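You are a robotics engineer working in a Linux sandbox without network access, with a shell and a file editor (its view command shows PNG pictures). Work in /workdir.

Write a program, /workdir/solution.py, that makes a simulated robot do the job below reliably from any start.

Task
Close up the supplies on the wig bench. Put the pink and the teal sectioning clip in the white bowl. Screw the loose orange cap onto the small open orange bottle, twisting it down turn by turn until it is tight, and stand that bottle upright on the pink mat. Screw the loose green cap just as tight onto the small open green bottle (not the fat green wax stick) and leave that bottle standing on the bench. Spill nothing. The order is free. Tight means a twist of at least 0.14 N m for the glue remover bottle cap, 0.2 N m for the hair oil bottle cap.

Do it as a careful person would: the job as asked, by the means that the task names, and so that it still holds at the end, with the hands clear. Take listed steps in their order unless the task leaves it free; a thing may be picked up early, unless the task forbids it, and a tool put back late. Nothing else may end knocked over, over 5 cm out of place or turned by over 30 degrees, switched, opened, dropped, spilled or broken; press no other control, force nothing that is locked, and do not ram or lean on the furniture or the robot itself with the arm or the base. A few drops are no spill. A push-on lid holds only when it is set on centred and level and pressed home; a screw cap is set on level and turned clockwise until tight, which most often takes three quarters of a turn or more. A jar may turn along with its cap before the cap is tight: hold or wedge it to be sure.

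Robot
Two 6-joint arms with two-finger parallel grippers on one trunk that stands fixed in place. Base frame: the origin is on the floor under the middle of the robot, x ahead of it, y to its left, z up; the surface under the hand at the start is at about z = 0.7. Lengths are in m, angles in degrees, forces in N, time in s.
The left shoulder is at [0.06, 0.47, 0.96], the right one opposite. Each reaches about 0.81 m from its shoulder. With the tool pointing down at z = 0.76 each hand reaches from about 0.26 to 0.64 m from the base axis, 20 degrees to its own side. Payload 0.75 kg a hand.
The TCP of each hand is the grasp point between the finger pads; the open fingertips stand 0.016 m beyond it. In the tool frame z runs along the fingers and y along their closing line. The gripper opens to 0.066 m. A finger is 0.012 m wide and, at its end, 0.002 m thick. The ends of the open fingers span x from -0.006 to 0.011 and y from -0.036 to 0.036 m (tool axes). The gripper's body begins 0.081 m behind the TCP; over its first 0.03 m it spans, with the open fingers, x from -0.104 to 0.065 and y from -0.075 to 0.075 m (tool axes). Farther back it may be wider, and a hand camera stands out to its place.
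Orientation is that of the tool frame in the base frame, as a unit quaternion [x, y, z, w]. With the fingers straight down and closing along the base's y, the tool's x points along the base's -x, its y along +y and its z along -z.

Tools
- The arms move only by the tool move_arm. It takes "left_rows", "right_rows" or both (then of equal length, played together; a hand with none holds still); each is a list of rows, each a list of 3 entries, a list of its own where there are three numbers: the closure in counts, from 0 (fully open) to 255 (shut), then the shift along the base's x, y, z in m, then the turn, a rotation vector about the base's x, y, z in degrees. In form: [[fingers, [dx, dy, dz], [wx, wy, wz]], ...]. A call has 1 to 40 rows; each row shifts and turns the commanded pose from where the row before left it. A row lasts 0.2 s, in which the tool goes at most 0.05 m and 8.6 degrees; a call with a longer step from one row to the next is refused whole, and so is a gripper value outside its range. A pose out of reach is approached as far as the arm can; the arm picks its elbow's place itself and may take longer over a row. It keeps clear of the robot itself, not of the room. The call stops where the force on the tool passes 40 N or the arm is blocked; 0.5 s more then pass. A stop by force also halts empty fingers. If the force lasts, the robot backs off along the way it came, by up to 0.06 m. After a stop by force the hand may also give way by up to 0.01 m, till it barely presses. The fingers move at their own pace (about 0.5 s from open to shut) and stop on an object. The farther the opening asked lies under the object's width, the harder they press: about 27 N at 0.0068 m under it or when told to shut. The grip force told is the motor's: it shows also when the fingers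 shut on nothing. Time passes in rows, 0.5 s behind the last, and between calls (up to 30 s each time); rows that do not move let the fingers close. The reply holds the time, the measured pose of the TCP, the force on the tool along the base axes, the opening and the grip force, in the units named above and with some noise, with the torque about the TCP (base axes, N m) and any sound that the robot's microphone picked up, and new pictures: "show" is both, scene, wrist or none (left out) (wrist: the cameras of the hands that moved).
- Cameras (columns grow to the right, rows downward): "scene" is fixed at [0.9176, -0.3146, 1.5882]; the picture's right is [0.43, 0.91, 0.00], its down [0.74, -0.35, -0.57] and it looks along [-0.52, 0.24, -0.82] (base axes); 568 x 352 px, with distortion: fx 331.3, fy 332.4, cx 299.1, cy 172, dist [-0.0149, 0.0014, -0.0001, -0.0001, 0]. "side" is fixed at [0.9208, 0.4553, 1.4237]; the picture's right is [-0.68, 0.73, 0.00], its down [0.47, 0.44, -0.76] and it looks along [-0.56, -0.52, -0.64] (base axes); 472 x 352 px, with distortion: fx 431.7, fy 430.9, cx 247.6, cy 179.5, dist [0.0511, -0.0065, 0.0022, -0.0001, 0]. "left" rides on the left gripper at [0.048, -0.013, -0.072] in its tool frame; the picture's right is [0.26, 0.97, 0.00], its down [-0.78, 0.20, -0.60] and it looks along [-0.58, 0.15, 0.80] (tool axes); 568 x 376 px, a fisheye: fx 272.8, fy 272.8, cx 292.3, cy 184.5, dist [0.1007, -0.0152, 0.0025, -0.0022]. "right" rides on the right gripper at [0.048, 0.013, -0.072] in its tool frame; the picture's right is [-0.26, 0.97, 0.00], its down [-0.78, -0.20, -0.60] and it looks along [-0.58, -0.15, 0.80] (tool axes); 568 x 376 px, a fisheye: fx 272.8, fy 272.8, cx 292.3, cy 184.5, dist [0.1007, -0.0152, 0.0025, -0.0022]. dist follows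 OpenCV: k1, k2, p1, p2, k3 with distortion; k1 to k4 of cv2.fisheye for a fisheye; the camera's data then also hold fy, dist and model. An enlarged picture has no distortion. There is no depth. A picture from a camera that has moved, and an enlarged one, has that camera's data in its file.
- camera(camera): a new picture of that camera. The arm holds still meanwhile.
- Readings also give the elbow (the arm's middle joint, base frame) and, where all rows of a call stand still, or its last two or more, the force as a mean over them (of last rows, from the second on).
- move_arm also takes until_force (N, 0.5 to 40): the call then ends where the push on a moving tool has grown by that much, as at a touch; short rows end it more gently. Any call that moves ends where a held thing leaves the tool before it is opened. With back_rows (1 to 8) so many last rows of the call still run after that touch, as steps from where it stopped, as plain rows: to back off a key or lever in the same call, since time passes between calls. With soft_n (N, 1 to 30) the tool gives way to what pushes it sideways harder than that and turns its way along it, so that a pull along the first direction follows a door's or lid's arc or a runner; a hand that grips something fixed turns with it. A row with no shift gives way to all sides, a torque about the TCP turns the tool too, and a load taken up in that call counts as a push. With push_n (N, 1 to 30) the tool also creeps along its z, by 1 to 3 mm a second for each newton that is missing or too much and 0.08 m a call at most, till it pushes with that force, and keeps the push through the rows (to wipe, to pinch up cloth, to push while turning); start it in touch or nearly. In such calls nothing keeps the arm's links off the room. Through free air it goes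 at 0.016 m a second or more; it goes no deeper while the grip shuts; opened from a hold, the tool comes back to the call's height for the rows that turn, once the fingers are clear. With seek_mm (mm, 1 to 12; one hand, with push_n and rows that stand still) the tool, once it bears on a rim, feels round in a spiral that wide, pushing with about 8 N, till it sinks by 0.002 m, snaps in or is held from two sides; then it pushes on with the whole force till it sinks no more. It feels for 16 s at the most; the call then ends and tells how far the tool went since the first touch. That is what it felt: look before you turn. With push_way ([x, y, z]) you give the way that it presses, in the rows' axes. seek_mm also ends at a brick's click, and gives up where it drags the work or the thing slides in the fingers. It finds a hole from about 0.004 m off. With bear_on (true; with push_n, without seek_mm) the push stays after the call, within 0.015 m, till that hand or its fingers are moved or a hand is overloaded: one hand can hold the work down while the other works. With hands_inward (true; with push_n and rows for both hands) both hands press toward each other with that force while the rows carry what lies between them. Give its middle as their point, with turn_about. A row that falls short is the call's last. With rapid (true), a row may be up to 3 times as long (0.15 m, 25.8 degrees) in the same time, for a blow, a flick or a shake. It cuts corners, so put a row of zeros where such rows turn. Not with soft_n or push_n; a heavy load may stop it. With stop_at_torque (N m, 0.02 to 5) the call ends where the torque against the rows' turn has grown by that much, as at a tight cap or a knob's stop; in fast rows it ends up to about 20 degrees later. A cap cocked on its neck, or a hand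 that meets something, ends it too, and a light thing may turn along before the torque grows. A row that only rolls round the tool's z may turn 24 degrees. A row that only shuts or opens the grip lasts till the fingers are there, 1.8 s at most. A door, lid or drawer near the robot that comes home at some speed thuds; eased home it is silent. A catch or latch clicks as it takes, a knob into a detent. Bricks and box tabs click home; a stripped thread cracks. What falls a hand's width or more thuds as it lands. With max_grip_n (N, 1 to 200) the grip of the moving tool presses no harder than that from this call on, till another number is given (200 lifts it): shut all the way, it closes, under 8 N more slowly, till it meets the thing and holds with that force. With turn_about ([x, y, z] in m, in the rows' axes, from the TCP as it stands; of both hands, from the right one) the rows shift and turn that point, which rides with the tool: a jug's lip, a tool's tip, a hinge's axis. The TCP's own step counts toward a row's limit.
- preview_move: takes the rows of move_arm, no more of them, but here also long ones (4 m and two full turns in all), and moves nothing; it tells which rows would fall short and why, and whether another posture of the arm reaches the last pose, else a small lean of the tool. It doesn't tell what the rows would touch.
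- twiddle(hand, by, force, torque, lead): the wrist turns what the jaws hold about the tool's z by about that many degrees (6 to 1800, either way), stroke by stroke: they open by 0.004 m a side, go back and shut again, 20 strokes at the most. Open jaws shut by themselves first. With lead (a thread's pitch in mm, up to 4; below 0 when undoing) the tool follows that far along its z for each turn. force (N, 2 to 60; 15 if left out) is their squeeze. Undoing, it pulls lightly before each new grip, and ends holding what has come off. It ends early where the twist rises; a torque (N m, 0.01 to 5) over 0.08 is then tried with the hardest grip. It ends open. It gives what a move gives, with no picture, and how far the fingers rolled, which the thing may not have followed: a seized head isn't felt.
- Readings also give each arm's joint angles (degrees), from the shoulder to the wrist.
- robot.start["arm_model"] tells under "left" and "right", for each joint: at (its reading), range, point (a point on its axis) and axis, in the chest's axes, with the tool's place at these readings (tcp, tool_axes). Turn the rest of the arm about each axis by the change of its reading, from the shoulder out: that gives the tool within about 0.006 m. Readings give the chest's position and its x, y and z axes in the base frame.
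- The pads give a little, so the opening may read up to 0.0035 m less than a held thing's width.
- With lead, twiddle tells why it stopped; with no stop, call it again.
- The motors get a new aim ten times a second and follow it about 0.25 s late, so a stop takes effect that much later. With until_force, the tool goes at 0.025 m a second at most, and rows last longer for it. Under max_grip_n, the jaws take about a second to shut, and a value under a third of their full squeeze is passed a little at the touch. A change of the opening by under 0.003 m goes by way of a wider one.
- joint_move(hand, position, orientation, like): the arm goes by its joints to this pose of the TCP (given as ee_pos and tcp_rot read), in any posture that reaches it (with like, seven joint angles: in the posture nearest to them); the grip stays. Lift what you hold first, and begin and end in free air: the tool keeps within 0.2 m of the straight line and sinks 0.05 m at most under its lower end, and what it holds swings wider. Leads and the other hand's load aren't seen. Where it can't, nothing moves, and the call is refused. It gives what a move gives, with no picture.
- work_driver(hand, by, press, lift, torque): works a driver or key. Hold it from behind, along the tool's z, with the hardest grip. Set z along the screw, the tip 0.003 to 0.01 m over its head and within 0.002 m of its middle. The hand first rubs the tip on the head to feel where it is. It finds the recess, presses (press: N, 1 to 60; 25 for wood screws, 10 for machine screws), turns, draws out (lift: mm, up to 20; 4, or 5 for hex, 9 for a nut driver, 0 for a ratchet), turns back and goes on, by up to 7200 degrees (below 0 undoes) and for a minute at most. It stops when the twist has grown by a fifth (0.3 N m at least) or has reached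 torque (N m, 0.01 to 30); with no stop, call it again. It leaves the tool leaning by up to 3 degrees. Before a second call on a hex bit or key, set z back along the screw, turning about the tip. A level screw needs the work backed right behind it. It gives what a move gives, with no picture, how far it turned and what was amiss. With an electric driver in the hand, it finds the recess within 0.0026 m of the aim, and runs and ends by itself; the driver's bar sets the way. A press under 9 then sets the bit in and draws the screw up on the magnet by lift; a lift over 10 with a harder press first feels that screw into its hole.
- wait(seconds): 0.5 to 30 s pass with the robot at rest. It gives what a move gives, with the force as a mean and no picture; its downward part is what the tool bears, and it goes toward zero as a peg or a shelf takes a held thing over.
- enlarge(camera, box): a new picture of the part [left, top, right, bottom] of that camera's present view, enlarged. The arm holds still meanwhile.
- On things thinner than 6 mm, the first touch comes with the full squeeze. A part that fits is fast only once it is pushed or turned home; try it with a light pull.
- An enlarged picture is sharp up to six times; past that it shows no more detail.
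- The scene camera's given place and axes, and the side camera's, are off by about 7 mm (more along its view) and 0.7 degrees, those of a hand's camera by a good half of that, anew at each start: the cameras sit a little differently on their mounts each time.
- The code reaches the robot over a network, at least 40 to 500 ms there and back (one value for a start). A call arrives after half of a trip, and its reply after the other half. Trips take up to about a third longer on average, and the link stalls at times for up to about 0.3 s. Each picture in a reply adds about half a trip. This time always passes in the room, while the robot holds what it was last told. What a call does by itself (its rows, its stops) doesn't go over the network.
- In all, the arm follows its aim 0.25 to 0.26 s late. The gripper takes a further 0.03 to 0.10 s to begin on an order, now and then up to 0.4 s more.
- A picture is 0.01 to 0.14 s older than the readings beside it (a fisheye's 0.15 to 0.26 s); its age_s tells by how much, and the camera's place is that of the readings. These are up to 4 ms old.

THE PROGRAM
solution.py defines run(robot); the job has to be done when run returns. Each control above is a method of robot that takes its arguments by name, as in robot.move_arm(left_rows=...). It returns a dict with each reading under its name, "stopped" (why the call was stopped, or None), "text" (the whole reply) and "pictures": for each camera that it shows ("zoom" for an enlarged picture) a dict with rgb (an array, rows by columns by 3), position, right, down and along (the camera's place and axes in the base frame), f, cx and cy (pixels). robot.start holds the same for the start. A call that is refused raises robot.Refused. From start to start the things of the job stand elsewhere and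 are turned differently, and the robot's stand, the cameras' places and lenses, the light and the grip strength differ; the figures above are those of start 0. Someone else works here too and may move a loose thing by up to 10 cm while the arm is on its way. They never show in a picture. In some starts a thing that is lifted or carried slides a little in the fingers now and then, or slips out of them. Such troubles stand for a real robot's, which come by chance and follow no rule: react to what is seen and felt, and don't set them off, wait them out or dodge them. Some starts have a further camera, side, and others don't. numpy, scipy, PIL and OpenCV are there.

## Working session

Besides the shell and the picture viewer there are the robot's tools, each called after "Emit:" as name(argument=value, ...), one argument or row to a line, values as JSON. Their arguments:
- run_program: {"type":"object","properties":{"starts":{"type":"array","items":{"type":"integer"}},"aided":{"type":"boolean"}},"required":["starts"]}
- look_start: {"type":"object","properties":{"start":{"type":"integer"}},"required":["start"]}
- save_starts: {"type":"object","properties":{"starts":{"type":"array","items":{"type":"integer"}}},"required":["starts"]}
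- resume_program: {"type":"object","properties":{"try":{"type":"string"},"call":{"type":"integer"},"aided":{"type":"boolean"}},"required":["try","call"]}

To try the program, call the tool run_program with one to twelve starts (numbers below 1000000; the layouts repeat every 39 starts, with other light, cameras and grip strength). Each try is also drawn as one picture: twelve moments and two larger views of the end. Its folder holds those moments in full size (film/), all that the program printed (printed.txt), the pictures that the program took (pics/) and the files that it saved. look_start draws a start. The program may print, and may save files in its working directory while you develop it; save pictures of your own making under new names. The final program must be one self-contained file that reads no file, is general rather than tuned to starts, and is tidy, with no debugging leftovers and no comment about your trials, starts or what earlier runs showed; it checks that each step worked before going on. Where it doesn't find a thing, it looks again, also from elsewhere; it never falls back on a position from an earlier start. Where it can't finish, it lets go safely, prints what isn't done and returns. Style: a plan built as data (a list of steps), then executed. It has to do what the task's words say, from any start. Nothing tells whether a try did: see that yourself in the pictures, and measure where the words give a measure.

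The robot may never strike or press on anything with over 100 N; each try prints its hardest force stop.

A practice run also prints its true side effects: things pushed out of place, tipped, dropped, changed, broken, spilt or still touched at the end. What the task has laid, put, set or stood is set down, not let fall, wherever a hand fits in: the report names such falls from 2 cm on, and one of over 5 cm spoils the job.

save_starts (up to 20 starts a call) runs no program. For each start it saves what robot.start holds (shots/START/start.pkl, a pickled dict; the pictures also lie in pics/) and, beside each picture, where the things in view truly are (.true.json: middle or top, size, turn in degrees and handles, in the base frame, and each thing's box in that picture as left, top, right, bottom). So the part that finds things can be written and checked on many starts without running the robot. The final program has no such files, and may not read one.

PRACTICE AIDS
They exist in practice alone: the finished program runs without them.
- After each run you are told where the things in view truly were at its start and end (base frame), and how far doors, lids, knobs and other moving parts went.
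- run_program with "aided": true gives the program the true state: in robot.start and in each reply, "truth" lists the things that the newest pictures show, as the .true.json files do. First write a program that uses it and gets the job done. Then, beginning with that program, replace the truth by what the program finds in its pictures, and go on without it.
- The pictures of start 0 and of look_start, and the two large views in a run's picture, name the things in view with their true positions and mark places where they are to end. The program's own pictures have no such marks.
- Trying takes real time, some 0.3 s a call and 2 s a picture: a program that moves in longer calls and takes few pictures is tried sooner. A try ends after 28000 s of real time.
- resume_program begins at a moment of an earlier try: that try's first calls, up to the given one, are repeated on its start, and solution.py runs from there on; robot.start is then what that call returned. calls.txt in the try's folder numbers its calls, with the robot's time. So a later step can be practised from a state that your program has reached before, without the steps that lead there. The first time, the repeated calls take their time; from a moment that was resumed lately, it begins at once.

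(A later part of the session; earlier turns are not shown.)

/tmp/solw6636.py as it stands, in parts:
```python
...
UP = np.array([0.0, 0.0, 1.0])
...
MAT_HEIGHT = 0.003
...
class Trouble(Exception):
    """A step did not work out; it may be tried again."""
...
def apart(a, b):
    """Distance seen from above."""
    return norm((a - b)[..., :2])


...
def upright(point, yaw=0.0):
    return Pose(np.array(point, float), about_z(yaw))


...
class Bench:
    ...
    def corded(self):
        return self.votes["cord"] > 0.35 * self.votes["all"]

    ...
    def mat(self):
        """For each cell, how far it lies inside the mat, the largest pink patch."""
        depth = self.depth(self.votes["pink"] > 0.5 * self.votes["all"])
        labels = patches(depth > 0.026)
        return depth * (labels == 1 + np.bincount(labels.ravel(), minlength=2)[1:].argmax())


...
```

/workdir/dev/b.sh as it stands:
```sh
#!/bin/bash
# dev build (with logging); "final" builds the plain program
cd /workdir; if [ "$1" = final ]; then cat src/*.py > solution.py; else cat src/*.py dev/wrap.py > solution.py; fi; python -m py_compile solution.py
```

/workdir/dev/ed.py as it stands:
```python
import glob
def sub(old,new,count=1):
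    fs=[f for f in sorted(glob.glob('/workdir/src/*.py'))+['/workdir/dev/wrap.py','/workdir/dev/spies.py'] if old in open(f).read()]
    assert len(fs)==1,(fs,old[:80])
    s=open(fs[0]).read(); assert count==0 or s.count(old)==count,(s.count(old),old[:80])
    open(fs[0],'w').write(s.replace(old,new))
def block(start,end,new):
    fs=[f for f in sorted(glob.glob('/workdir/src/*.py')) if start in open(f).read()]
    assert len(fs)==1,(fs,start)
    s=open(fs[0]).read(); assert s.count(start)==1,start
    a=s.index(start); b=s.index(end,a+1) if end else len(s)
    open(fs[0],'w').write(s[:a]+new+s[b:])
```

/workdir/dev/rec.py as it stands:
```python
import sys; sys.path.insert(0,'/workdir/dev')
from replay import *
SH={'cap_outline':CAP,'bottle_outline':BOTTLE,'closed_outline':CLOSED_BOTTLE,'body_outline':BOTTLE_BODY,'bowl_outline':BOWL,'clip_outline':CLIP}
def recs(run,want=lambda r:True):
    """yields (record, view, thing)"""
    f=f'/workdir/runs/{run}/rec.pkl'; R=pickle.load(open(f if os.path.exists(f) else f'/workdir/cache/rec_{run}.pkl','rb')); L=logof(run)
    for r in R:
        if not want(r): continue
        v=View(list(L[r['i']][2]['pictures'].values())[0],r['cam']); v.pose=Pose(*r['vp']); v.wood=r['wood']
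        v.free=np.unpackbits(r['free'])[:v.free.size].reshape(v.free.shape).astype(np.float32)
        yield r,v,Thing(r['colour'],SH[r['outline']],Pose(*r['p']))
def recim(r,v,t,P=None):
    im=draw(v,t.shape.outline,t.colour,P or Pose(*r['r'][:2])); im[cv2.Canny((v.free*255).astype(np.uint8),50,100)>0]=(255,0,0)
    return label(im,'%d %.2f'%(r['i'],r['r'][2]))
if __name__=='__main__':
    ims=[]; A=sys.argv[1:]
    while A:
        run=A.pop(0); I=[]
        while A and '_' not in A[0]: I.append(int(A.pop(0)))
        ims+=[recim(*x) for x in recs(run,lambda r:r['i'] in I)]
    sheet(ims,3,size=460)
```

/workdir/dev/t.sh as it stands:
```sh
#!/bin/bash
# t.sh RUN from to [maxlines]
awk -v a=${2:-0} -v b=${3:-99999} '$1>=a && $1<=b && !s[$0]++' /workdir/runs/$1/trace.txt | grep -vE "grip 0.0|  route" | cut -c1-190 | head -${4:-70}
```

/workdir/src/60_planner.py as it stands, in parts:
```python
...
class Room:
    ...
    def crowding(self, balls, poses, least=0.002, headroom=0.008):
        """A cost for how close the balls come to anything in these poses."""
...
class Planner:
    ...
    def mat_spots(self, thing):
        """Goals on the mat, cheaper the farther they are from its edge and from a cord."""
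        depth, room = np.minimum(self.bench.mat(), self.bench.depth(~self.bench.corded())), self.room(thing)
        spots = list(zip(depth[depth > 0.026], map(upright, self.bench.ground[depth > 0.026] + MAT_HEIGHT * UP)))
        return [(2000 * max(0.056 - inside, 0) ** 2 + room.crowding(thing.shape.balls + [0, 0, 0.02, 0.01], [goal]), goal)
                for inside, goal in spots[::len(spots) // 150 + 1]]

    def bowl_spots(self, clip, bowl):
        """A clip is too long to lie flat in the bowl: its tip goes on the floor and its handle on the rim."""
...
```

Emit:
run_program(
  starts=[85,88,44,47],
  aided=true,
)

```text
start 85: the program ran to its end; ended at 744 s after 645 calls; force stops 0; side effects: none; picture: runs/028_start85/film.png
truly, at the start (base frame, m): sectioning clip middle [0.377, 0.21, 0.705], turned 161.0 degrees; tint bowl middle [0.284, 0.064, 0.729], turned 115.0 degrees; sectioning clip middle [0.518, -0.018, 0.705], turned -82.0 degrees; glue remover bottle middle [0.33, 0.322, 0.746], turned -165.0 degrees; heat mat top [0.672, 0.219, 0.703], turned 127.0 degrees; hair oil bottle middle [0.484, 0.185, 0.746], turned -68.0 degrees; pink clip jaw middle [0.377, 0.21, 0.712], turned to -0.0 degrees (shut 0.0, open 28.0); teal clip jaw middle [0.518, -0.018, 0.712], turned to -0.0 degrees (shut 0.0, open 28.0); wax stick cap middle [0.375, 0.559, 0.806], turned -33.0 degrees; black clip jaw middle [0.254, 0.479, 0.712], turned to -0.0 degrees (shut 0.0, open 28.0); green hair wax stick middle [0.375, 0.559, 0.758], turned -33.0 degrees; sectioning clip middle [0.254, 0.48, 0.705], turned 44.0 degrees; glue remover bottle cap middle [0.431, 0.403, 0.708], turned -45.0 degrees; hair oil bottle cap middle [0.481,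 0.339, 0.708], turned -45.0 degrees; green wax stick twist base middle [0.375, 0.559, 0.706], turned to -0.0 degrees (shut 0.0, open 540.0); lace glue bottle cap middle [0.283, 0.707, 0.788], turned -50.0 degrees
truly, at the end (base frame, m): sectioning clip middle [0.303, 0.058, 0.733], turned -139.0 degrees; tint bowl middle [0.292, 0.06, 0.729], turned 111.0 degrees; sectioning clip middle [0.289, 0.078, 0.735], turned -139.0 degrees; glue remover bottle middle [0.616, 0.294, 0.749], turned 165.0 degrees; heat mat top [0.672, 0.219, 0.703], turned 127.0 degrees; hair oil bottle middle [0.461, 0.041, 0.746], turned -80.0 degrees; wax stick cap middle [0.375, 0.559, 0.806], turned -33.0 degrees; green hair wax stick middle [0.375, 0.559, 0.758], turned -33.0 degrees; glue remover bottle cap middle [0.616, 0.294, 0.791], turned -50.0 degrees; black clip jaw middle [0.254, 0.479, 0.712], turned to -0.0 degrees (shut 0.0, open 28.0); sectioning clip middle [0.254, 0.48, 0.705], turned 44.0 degrees; green wax stick twist base middle [0.375, 0.559, 0.706], turned to -0.0 degrees (shut 0.0, open 540.0); teal clip jaw middle [0.287, 0.076, 0.741], turned to -0.0 degrees (shut 0.0, open 28.0); hair oil bottle cap middle [0.461, 0.041, 0.789], turned -5.0 degrees; pink clip jaw middle [0.3, 0.058, 0.739], turned to -0.0 degrees (shut 0.0, open 28.0); spray trigger middle [0.439, 0.712, 0.847], turned to -0.0 degrees (shut 0.0, open 22.0)
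truly, parts that move: pink clip jaw turns from 0 (shut) to 28 (open) degrees: -0 at the start, -0 to -0 on the way, -0 at the end; teal clip jaw turns from 0 (shut) to 28 (open) degrees: -0 at the start, -0 to -0 on the way, -0 at the end; black clip jaw turns from 0 (shut) to 28 (open) degrees: -0 at the start, -0 to -0 on the way, -0 at the end; green wax stick twist base turns from 0 (shut) to 540 (open) degrees: -0 at the start, -0 to -0 on the way, -0 at the end; spray trigger turns from 0 (shut) to 22 (open) degrees: -0 at the start, -0 to -0 on the way, -0 at the end; hot comb dial turns from 0 (shut) to 240 (open) degrees: 0 at the start, 0 to 0 on the way, 0 at the end; dryer switch slides from 0 (shut) to 12 (open) mm: 0 at the start, 0 to 0 on the way, 0 at the end; tweezers arm turns from 0 (shut) to 6 (open) degrees: -0 at the start, -0 to -0 on the way, -0 at the end
Trying to put the pink clip in the bowl: the pink clip does not show where it should be.
Done: put the pink clip in the bowl.
Done: put the teal clip in the bowl.
Done: screw the orange cap tight.
Done: stand the orange bottle on the mat.
Done: screw the green cap tight.
Done: leave the green bottle standing near its place.
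Twist measured on the orange cap: 0.22 N m.
Twist measured on the green cap: 0.32 N m.

start 88: the program ran to its end; ended at 936 s after 604 calls; force stops 0; side effects: none; picture: runs/028_start88/film.png
truly, at the start (base frame, m): sectioning clip middle [0.263, 0.226, 0.705], turned 25.0 degrees; tint bowl middle [0.326, 0.011, 0.729], turned -101.0 degrees; sectioning clip middle [0.359, -0.276, 0.705], turned -139.0 degrees; glue remover bottle middle [0.533, 0.218, 0.746], turned 21.0 degrees; heat mat top [0.63, -0.12, 0.703], turned 82.0 degrees; hair oil bottle middle [0.462, 0.037, 0.746], turned 100.0 degrees; wax stick cap middle [0.66, 0.33, 0.806], turned -78.0 degrees; black clip jaw middle [0.519, 0.359, 0.712], turned to -0.0 degrees (shut 0.0, open 28.0); teal clip jaw middle [0.359, -0.276, 0.712], turned to -0.0 degrees (shut 0.0, open 28.0); pink clip jaw middle [0.262, 0.225, 0.712], turned to -0.0 degrees (shut 0.0, open 28.0); sectioning clip middle [0.519, 0.359, 0.705], turned -1.0 degrees; hot comb cord middle [0.55, -0.193, 0.726]; glue remover bottle cap middle [0.59, 0.18, 0.708], turned -90.0 degrees; green hair wax stick middle [0.66, 0.33, 0.758], turned -78.0 degrees; hair oil bottle cap middle [0.58, 0.1, 0.708], turned -90.0 degrees; hot comb dial middle [0.5, -0.325, 0.732], turned to 0.0 degrees (shut 0.0, open 240.0)
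truly, at the end (base frame, m): sectioning clip middle [0.328, 0.027, 0.733], turned -108.0 degrees; tint bowl middle [0.329, 0.022, 0.729], turned -91.0 degrees; sectioning clip middle [0.349, 0.019, 0.736], turned -119.0 degrees; glue remover bottle middle [0.627, -0.247, 0.749], turned -120.0 degrees; heat mat top [0.63, -0.12, 0.703], turned 82.0 degrees; hair oil bottle middle [0.48, 0.022, 0.746], turned 87.0 degrees; hot comb dial middle [0.5, -0.325, 0.732], turned to 0.0 degrees (shut 0.0, open 240.0); electric hot comb middle [0.506, -0.343, 0.716], turned -90.0 degrees; black clip jaw middle [0.519, 0.359, 0.712], turned to -0.0 degrees (shut 0.0, open 28.0); sectioning clip middle [0.519, 0.359, 0.705], turned -1.0 degrees; glue remover bottle cap middle [0.627, -0.247, 0.791], turned -103.0 degrees; wax stick cap middle [0.66, 0.33, 0.806], turned -78.0 degrees; tint brush middle [0.483, 0.575, 0.703], turned -87.0 degrees; hot comb cord middle [0.55, -0.193, 0.726]; green hair wax stick middle [0.66, 0.33, 0.758], turned -78.0 degrees; hot comb plug middle [0.55, -0.6, 0.742], turned -90.0 degrees
truly, parts that move: black clip jaw turns from 0 (shut) to 28 (open) degrees: -0 at the start, -0 to -0 on the way, -0 at the end; teal clip jaw turns from 0 (shut) to 28 (open) degrees: -0 at the start, -0 to -0 on the way, -0 at the end; pink clip jaw turns from 0 (shut) to 28 (open) degrees: -0 at the start, -0 to -0 on the way, -0 at the end; hot comb dial turns from 0 (shut) to 240 (open) degrees: 0 at the start, 0 to 0 on the way, 0 at the end; dryer switch slides from 0 (shut) to 12 (open) mm: 0 at the start, 0 to 0 on the way, 0 at the end; green wax stick twist base turns from 0 (shut) to 540 (open) degrees: -0 at the start, -0 to -0 on the way, -0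 at the end
Done: put the pink clip in the bowl.
Done: put the teal clip in the bowl.
Done: screw the orange cap tight.
Done: stand the orange bottle on the mat.
Done: screw the green cap tight.
Done: leave the green bottle standing near its place.
Twist measured on the orange cap: 0.25 N m.
Twist measured on the green cap: 0.31 N m.

start 44: the program ran to its end; ended at 762 s after 567 calls; force stops 0; side effects: none; picture: runs/028_start44/film.png
truly, at the start (base frame, m): sectioning clip middle [0.4, 0.327, 0.705], turned 37.0 degrees; tint bowl middle [0.256, 0.002, 0.729], turned 128.0 degrees; sectioning clip middle [0.312, -0.226, 0.705], turned -174.0 degrees; glue remover bottle middle [0.544, 0.261, 0.746], turned -50.0 degrees; heat mat top [0.63, -0.12, 0.703], turned 82.0 degrees; hair oil bottle middle [0.483, 0.053, 0.746], turned -62.0 degrees; wax stick cap middle [0.66, 0.33, 0.806], turned -78.0 degrees; pink clip jaw middle [0.4, 0.327, 0.712], turned to -0.0 degrees (shut 0.0, open 28.0); black clip jaw middle [0.519, 0.359, 0.712], turned to -0.0 degrees (shut 0.0, open 28.0); sectioning clip middle [0.519, 0.359, 0.705], turned -1.0 degrees; green hair wax stick middle [0.66, 0.33, 0.758], turned -78.0 degrees; glue remover bottle cap middle [0.59, 0.18, 0.708], turned -90.0 degrees; green wax stick twist base middle [0.66, 0.33, 0.706], turned to -0.0 degrees (shut 0.0, open 540.0); teal clip jaw middle [0.313, -0.226, 0.712], turned to -0.0 degrees (shut 0.0, open 28.0); tint brush middle [0.483, 0.575, 0.703], turned -87.0 degrees; lace glue bottle cap middle [0.7, 0.5, 0.788], turned -95.0 degrees
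truly, at the end (base frame, m): sectioning clip middle [0.247, 0.02, 0.735], turned -11.0 degrees; tint bowl middle [0.253, 0.005, 0.729], turned 127.0 degrees; sectioning clip middle [0.27, 0.006, 0.736], turned -120.0 degrees; glue remover bottle middle [0.621, -0.186, 0.749], turned -56.0 degrees; heat mat top [0.63, -0.12, 0.703], turned 82.0 degrees; hair oil bottle middle [0.443, 0.051, 0.746], turned -65.0 degrees; hot comb cord middle [0.44, -0.314, 0.717]; hot comb dial middle [0.504, -0.326, 0.733], turned to 0.0 degrees (shut 0.0, open 240.0); electric hot comb middle [0.509, -0.344, 0.716], turned -90.0 degrees; black clip jaw middle [0.519, 0.359, 0.712], turned to -0.0 degrees (shut 0.0, open 28.0); sectioning clip middle [0.519, 0.359, 0.705], turned -1.0 degrees; wax stick cap middle [0.66, 0.33, 0.806], turned -78.0 degrees; glue remover bottle cap middle [0.621, -0.186, 0.791], turned -73.0 degrees; tint brush middle [0.483, 0.575, 0.703], turned -87.0 degrees; green hair wax stick middle [0.66, 0.33, 0.758], turned -78.0 degrees; hair oil bottle cap middle [0.443, 0.051, 0.789], turned 6.0 degrees
truly, parts that move: pink clip jaw turns from 0 (shut) to 28 (open) degrees: -0 at the start, -0 to -0 on the way, -0 at the end; black clip jaw turns from 0 (shut) to 28 (open) degrees: -0 at the start, -0 to -0 on the way, -0 at the end; green wax stick twist base turns from 0 (shut) to 540 (open) degrees: -0 at the start, -0 to -0 on the way, -0 at the end; teal clip jaw turns from 0 (shut) to 28 (open) degrees: -0 at the start, -0 to -0 on the way, -0 at the end; hot comb dial turns from 0 (shut) to 240 (open) degrees: 0 at the start, 0 to 0 on the way, 0 at the end; dryer switch slides from 0 (shut) to 12 (open) mm: 0 at the start, 0 to 0 on the way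, 0 at the end; tweezers arm turns from 0 (shut) to 6 (open) degrees: -0 at the start, -0 to -0 on the way, -0 at the end
Done: put the pink clip in the bowl.
Done: put the teal clip in the bowl.
Done: screw the orange cap tight.
Done: stand the orange bottle on the mat.
Done: screw the green cap tight.
Done: leave the green bottle standing near its place.
Twist measured on the orange cap: 0.21 N m.
Twist measured on the green cap: 0.35 N m.

start 47: the program ran to its end; ended at 706 s after 589 calls; force stops 0; side effects: none; picture: runs/028_start47/film.png
truly, at the start (base frame, m): sectioning clip middle [0.433, -0.202, 0.705], turned 6.0 degrees; tint bowl middle [0.315, -0.406, 0.729], turned 154.0 degrees; sectioning clip middle [0.293, -0.586, 0.705], turned -171.0 degrees; glue remover bottle middle [0.603, -0.177, 0.746], turned -116.0 degrees; heat mat top [0.68, -0.57, 0.703], turned 82.0 degrees; hair oil bottle middle [0.525, -0.4, 0.746], turned 143.0 degrees; pink clip jaw middle [0.432, -0.203, 0.712], turned to -0.0 degrees (shut 0.0, open 28.0); teal clip jaw middle [0.294, -0.586, 0.712], turned to -0.0 degrees (shut 0.0, open 28.0); tint brush middle [0.533, 0.125, 0.703], turned -87.0 degrees; sectioning clip middle [0.569, -0.09, 0.705], turned -1.0 degrees; black clip jaw middle [0.568, -0.09, 0.712], turned to -0.0 degrees (shut 0.0, open 28.0); sponge middle [0.615, 0.15, 0.716]
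truly, at the end (base frame, m): sectioning clip middle [0.3, -0.398, 0.734], turned 6.0 degrees; tint bowl middle [0.308, -0.408, 0.729], turned 150.0 degrees; sectioning clip middle [0.315, -0.415, 0.733], turned -179.0 degrees; glue remover bottle middle [0.664, -0.6, 0.749], turned -154.0 degrees; heat mat top [0.68, -0.57, 0.703], turned 82.0 degrees; hair oil bottle middle [0.505, -0.372, 0.746], turned 145.0 degrees; hair oil bottle cap middle [0.505, -0.372, 0.789], turned -12.0 degrees; pink clip jaw middle [0.302, -0.4, 0.74], turned to -0.0 degrees (shut 0.0, open 28.0); teal clip jaw middle [0.313, -0.414, 0.739], turned to -0.0 degrees (shut 0.0, open 28.0); kitchen scale tare button middle [0.514, 0.595, 0.799], slid to -0.0 (shut 0.0, open 0.002); lid middle [0.7, 0.37, 0.828], turned -90.0 degrees; clay mask jar middle [0.7, 0.37, 0.805], turned -90.0 degrees; dial middle [0.71, 0.51, 0.828], turned to 0.0 degrees (shut 0.0, open 355.0); kitchen scale middle [0.6, 0.65, 0.789], turned -90.0 degrees; kitchen timer middle [0.71, 0.51, 0.797], turned -90.0 degrees; black clip jaw middle [0.568, -0.09, 0.712], turned to -0.0 degrees (shut 0.0, open 28.0)
truly, parts that move: pink clip jaw turns from 0 (shut) to 28 (open) degrees: -0 at the start, -0 to -0 on the way, -0 at the end; teal clip jaw turns from 0 (shut) to 28 (open) degrees: -0 at the start, -0 to -0 on the way, -0 at the end; black clip jaw turns from 0 (shut) to 28 (open) degrees: -0 at the start, -0 to -0 on the way, -0 at the end; dial turns from 0 (shut) to 355 (open) degrees: 0 at the start, 0 to 0 on the way, 0 at the end; kitchen scale tare button slides from 0 (shut) to 2 (open) mm: -0 at the start, -0 to -0 on the way, -0 at the end; green wax stick twist base turns from 0 (shut) to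 540 (open) degrees: -0 at the start, -0 to -0 on the way, -0 at the end; hot comb dial turns from 0 (shut) to 240 (open) degrees: 0 at the start, 0 to 0 on the way, 0 at the end; spray trigger turns from 0 (shut) to 22 (open) degrees: -0 at the start, -0 to -0 on the way, -0 at the end
Done: put the pink clip in the bowl.
Done: put the teal clip in the bowl.
Done: screw the orange cap tight.
Done: stand the orange bottle on the mat.
Done: screw the green cap tight.
Done: leave the green bottle standing near its place.
Twist measured on the orange cap: 0.24 N m.
Twist measured on the green cap: 0.32 N m.
```

View /workdir/runs/028_start88/film.png

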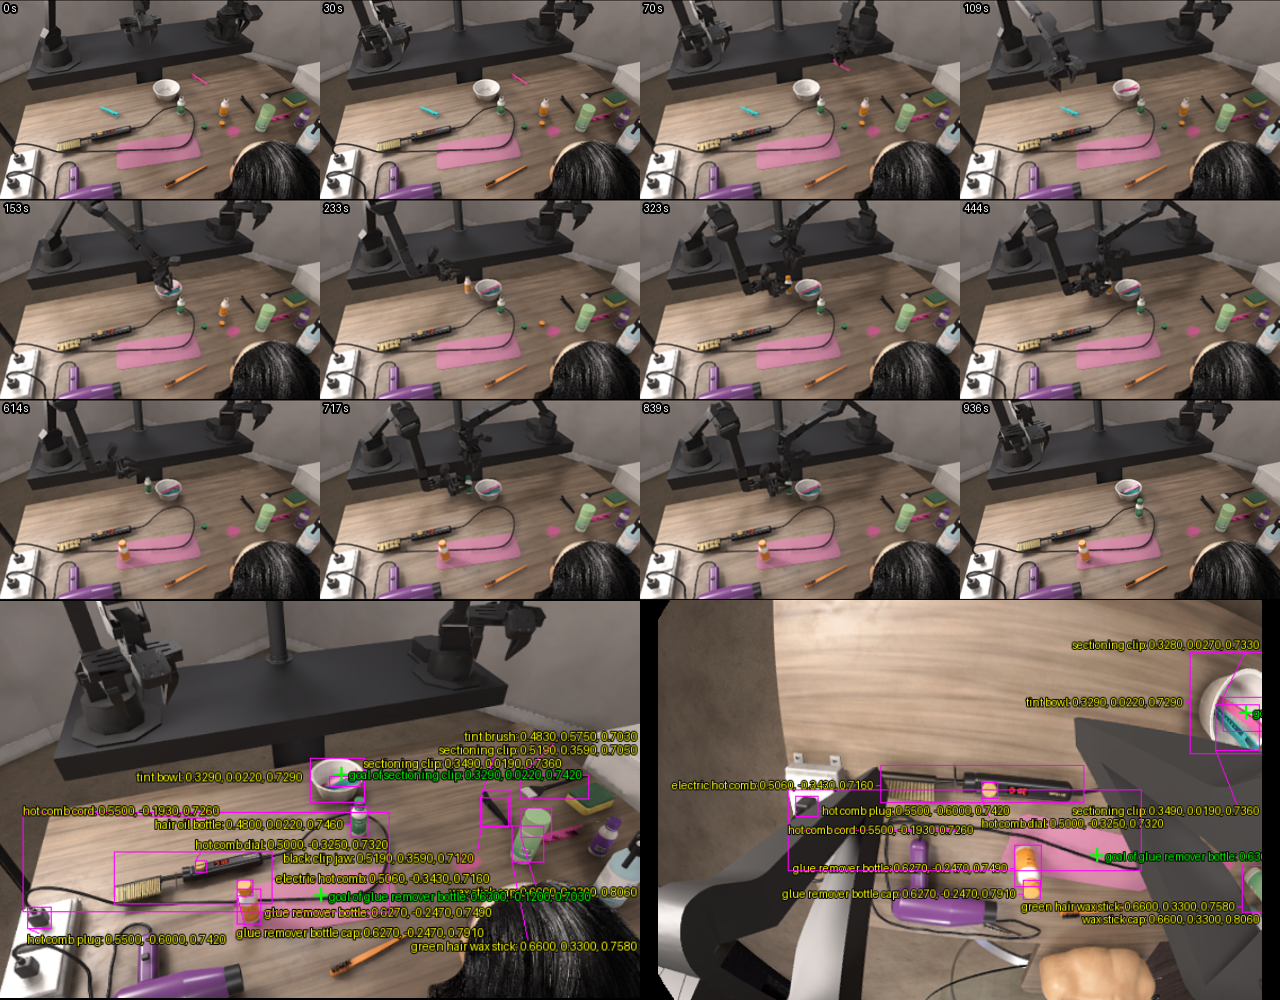

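```bash
cd /workdir; for r in 028_start85 028_start88 028_start44 028_start47; do echo == $r; grep -E "XX|feel|twists|!!|drawing|> bring" runs/$r/trace.txt | sed 's/  */ /g; s/\] w .*/]/; s/, /,/g' | cut -c1-200; done
```

```text
== 028_start85
38 > bring pink clip [96] white bowl
46 XX take left pink clip (-0.0090 0.0000 0.0185 y0 l0) the pink clip does not show where it should be
80 > bring pink clip [96] white bowl
114 drawing teal clip <162> -> [right (0.0357 -0.0022 0.0205 y-180 l15) [-0.035 -0.005 0. ]] 3s
147 > bring teal clip [19] white bowl
176 > bring orange bottle [[0 (0.4722 0.0502 0.7000 y62 t0)]]
267 feel (-6.3 1.8 5.0) (-4.4 2.0 -0.7) (-1.2 0.1 -0.3) (-1.2 0.2 -0.6) (1.2 -1.3 0.0) (1.0 -1.2 -0.4) (0.9 -2.6 -6.8) (2.3 -2.3 -10.1)
327 twists [1,1,6,2,6,5,0,5,0,9,8,7,2,9,9,9,7,7,4,8,11,4,6,11,12,10,9]
363 twists [6,9,8,8,8,11,13,5,5,11,9,12,9,10,6,6,3,6]
382 twists [1,7,3,7,4,12,11,30,33]
401 > bring orange bottle [116]
429 > bring green bottle [[0 (0.4722 0.0502 0.7000 y62 t0)]]
510 feel (-6.3 0.2 4.1) (-6.2 0.0 -0.6) (-3.2 -0.4 -0.7) (-1.6 1.9 -0.6) (-0.6 -0.5 -0.8) (0.4 2.3 -0.8) (1.5 1.3 -0.6) (1.6 1.2 -0.6) (2.7 -0.9 -0.4) (3.3 -0.8 -1.0) (3.4 -2.6 -6.7) (3.5 -1.9 -10.2)
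562 twists [0,2,4,4,4,2,8,-1,2,4,10,3,10,10,8,8,10,12,9,9,4,7,7,3,9,4,9]
602 twists [8,11,8,8,6,4,4,7,8,5,9,7,4,8,6,9,9,10]
620 twists [8,5,8,11,12,18,25,37,45]
== 028_start88
39 > bring pink clip [96] white bowl
76 > bring teal clip [19] white bowl
105 > bring orange bottle [[0 (0.2803 -0.0817 0.7000 y100 t0)]]
189 feel (-8.3 0.4 1.3) (-4.8 2.1 -0.0) (-3.1 -0.8 -0.2) (-1.8 3.0 -0.1) (-0.4 1.1 -0.2) (0.6 3.2 -0.1) (1.8 -1.3 -3.6) (-0.7 0.3 -5.9) (0.9 0.9 -9.4)
242 twists [4,4,1,6,4,-1,1,5,2,5,8,0,5,8,7,6,4,5,3,10,4]
261 twists [2,4,6,7,5,10,6,9,6,9,5,5]
281 twists [4,7,3,6,7,8,13,9,5,10,12,8]
297 twists [5,4,7,7,2,15,19,31,33]
316 > bring orange bottle [51]
345 > bring green bottle [[0 (0.2803 -0.0817 0.7000 y90 t0)]]
439 feel (-5.3 0.5 3.9) (-4.0 2.0 1.2) (-2.3 -1.1 0.9) (-0.9 1.5 0.7) (-0.6 -1.3 -3.0) (-0.0 0.8 -4.3) (-2.4 -1.7 -8.1) (-1.7 -1.9 -8.5)
498 twists [6,3,2,6,5,1,5,-1,4,3,10,11,4,5,13,20,9,8,7,10,6,11,14,7,8,7,9]
527 twists [4,4,8,5,8,4,17,3,10,11,8,12,10,4,8,9,4,10]
547 twists [4,4,6,5,11,19,28,34,42]
566 > bring green bottle [990]
== 028_start44
38 > bring pink clip [96] white bowl
74 drawing teal clip <142> -> [right (0.0010 0.0000 0.0184 y-180 l0) [-0.05 -0.006 0. ]] 
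98 > bring teal clip [19] white bowl
127 > bring orange bottle [[0 (0.4242 0.0022 0.7000 y82 t0)]]
212 feel (-5.0 -0.4 2.9) (-1.5 0.2 0.7) (-2.4 -0.0 0.8) (-0.8 2.4 1.0) (0.9 -3.9 1.0) (1.3 -3.1 1.0) (3.1 -4.2 1.2) (4.4 -3.6 1.1) (4.8 -3.5 1.2) (5.7 1.5 1.3) (6.5 -2.5 1.3) (6.6 -2.1 1.0) (8.1 -2.7 
228 feel (-3.8 -0.8 4.8) (-3.9 3.1 0.7) (-2.4 -1.5 0.6) (-0.5 0.9 -1.5) (-1.1 -1.2 -1.8) (-0.9 0.8 -2.1) (1.4 -0.9 -1.7) (0.7 0.8 -2.0) (1.4 -1.0 -2.3) (3.9 1.0 -2.8) (4.0 -0.4 -2.1) (3.3 1.2 -5.2) (4
279 twists [5,10,0,3,9,-4,6,-1,5,4,8,9,9,5,6,3,9,6,13,2,7,6,6,4,9,7,6]
304 twists [3,3,-1,5,4,9,4,8,8,8,8,-1,8,10,10,10,7,6]
320 twists [8,3,6,5,7,10,22,24,28]
339 > bring orange bottle [138]
368 > bring green bottle [[0 (0.4482 0.0382 0.7000 y73 t0)]]
447 feel (-4.9 0.1 4.9) (-3.4 2.8 0.0) (-1.6 -0.0 -0.1) (-1.0 1.7 -0.2) (-0.5 -1.1 -2.4) (-0.1 0.5 -3.6) (-0.2 -1.3 -4.4) (1.4 0.7 -4.6) (2.7 1.2 -9.3)
501 twists [7,7,6,5,7,5,6,4,4,1,13,12,10,10,10,9,7,9,11,1,15,4,9,7,9,9,4]
526 twists [1,4,4,5,4,0,5,1,4,2,1,2,4,4,6,3,6,3]
542 twists [2,5,5,3,22,19,37,40,45]
== 028_start47
38 > bring pink clip [96] white bowl
72 > bring teal clip [19] white bowl
101 > bring orange bottle [[0 (0.4602 -0.0817 0.7000 y-54 t0)]]
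183 feel (-3.5 -0.4 5.4) (-2.4 3.6 0.2) (-1.8 1.9 -0.2) (-1.1 2.5 -0.1) (-0.3 -2.3 -0.2) (-0.5 0.8 -4.2) (-0.3 -1.1 -5.7) (1.7 -0.8 -9.5)
239 twists [6,7,4,0,3,2,8,5,1,6,1,5,3,9,1,7,5,2,10,8,9,7,13,11,5,10,11]
267 twists [4,8,10,9,8,6,9,7,6,9,4,6,9,2,7,2,1,8]
292 twists [6,5,11,5,9,18,22,28,33]
311 > bring orange bottle [133]
340 > bring green bottle [[0 (0.4362 -0.0938 0.7000 y-46 t0)]]
419 feel (-5.8 -1.0 1.2) (-2.6 -0.1 0.3) (-1.1 -1.7 0.7) (0.1 0.0 -0.1) (0.2 -0.8 -1.1) (-2.7 0.7 -8.4) (-1.1 0.6 -8.7)
478 twists [7,-1,3,2,-1,4,0,1,6,10,10,9,10,11,9,-2,10,4,9,12,12,10,1,5,6,4,10]
507 twists [5,9,10,7,8,9,10,10,9,9,14,3,10,6,4,8,2,3]
530 twists [12,9,6,8,17,17,27,34,40]
549 > bring green bottle [705]
```

```bash
cd /workdir && dev/t.sh 028_start85 28 47 | sed 's/  */ /g' | cut -c1-190; python dev/rec.py 028_start85 37 42 46
```

```text
28 fit (0.3452 0.3305 0.7000 y-0 t0) [6] -> [(0.3445 0.3308 0.6999 y-0 t0) 0.717] left orange bottle true [0.33, 0.322, 0.746] y-165.0 t0 
29 fit (0.4966 0.1919 0.7000 y0 t0) [6] -> [(0.4967 0.1919 0.6992 y0 t0) 0.982] scene green bottle true [0.484, 0.185, 0.746] y-68.0 t0 
30 fit (0.4484 0.4112 0.7000 y-0 t0) [6] -> [(0.4472 0.4111 0.6999 y-0 t0) 1] left orange cap true [0.431, 0.403, 0.708] y-45.0 t0 
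31 fit (0.4981 0.3465 0.7000 y-0 t0) [6] -> [(0.4966 0.3466 0.6993 y-0 t0) 1] left green cap true [0.481, 0.339, 0.708] y-45.0 t0 
32 fit (0.5313 -0.0132 0.7000 y-82 t0) [6] -> [(0.5289 -0.0130 0.6997 y-83 t0) 0.898] scene teal clip true [0.518, -0.018, 0.712] yNone tNone 
32 both [0.9 0.51] -82.0
33 fit (0.3919 0.2174 0.7000 y161 t0) [6] -> [(0.3903 0.2170 0.7005 y160 t0) 1] scene pink clip true [0.377, 0.21, 0.712] yNone tNone 
33 both [1. 0.58] 161.0
33 > untangle pink clip
36 view left -> _ 0.64 [-1.5 1.4 -0.3 0. 0.2 0.2] > [-0.3 0.3 -0. 0. 0.1 0.1] 
37 fit (0.3903 0.2170 0.7000 y160 t0) [6] -> [(0.3916 0.2169 0.7001 y160 t0) 0.964] left pink clip true [0.377, 0.21, 0.712] yNone tNone 
37 both [0.96 0.81] 161.0
38 cord_in -> [] 
38 > bring pink clip [96] white bowl
38 transfer pink clip [96] [left right] [] -> [left (0.3916 0.2169 0.7000 y160 t0) (-0.0090 0.0000 0.0185 y0 l0)] 
38 > take left pink clip (-0.0090 0.0000 0.0185 y0 l0)
41 view left -> _ 0.71 [ 0.2 -0.5 0.3 0.2 -0. 0. ] > [-0.2 0. 0.1 0.2 0. 0.1] 
42 fit (0.3916 0.2169 0.7000 y160 t0) [6] -> [(0.3907 0.2160 0.7012 y161 t0) 0.981] left pink clip true [0.377, 0.21, 0.712] yNone tNone 
42 both [0.98 0.75] 161.0
45 settle (0.3992 0.2130 0.7535 y161 l0) 0.003 -> None left e[-1.3 -0.3 0.3] 0.3 
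46 fit (0.3907 0.2160 0.7000 y161 t0) [6] -> [(0.3907 0.2160 0.7000 y161 t0) 0] left pink clip true [0.431, 0.246, 0.712] yNone tNone 
46 both [0. 0.] 168.0
46 XX take left pink clip (-0.0090 0.0000 0.0185 y0 l0) the pink clip does not show where it should be
46 > start_over
```

```bash
cd /workdir && cat > /tmp/e5.py <<'E'
import sys; sys.path.insert(0,'/workdir/dev')
from ed import *
block("    def mat_spots(self","    def bowl_spots(self",'''    def mat_spots(self, thing):
        """Goals on the mat, cheaper the nearer they are to its middle and the farther from its edge and from a cord."""
        depth, room = np.minimum(self.bench.mat(), self.bench.depth(~self.bench.corded())), self.room(thing)
        points, depth = self.bench.ground[depth > 0.026] + MAT_HEIGHT * UP, depth[depth > 0.026]
        if not len(points):
            raise Trouble("no free place shows on the mat")
        costs = 2000 * np.maximum(0.056 - depth, 0) ** 2 + 100 * apart(points, points.mean(0)) ** 2
        return [(cost + room.crowding(thing.shape.balls + [0, 0, 0.02, 0.01], [upright(point)]), upright(point))
                for cost, point in list(zip(costs, points))[::len(points) // 150 + 1]]

''')
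E
python /tmp/e5.py; dev/b.sh
```

```text
(no output)
```

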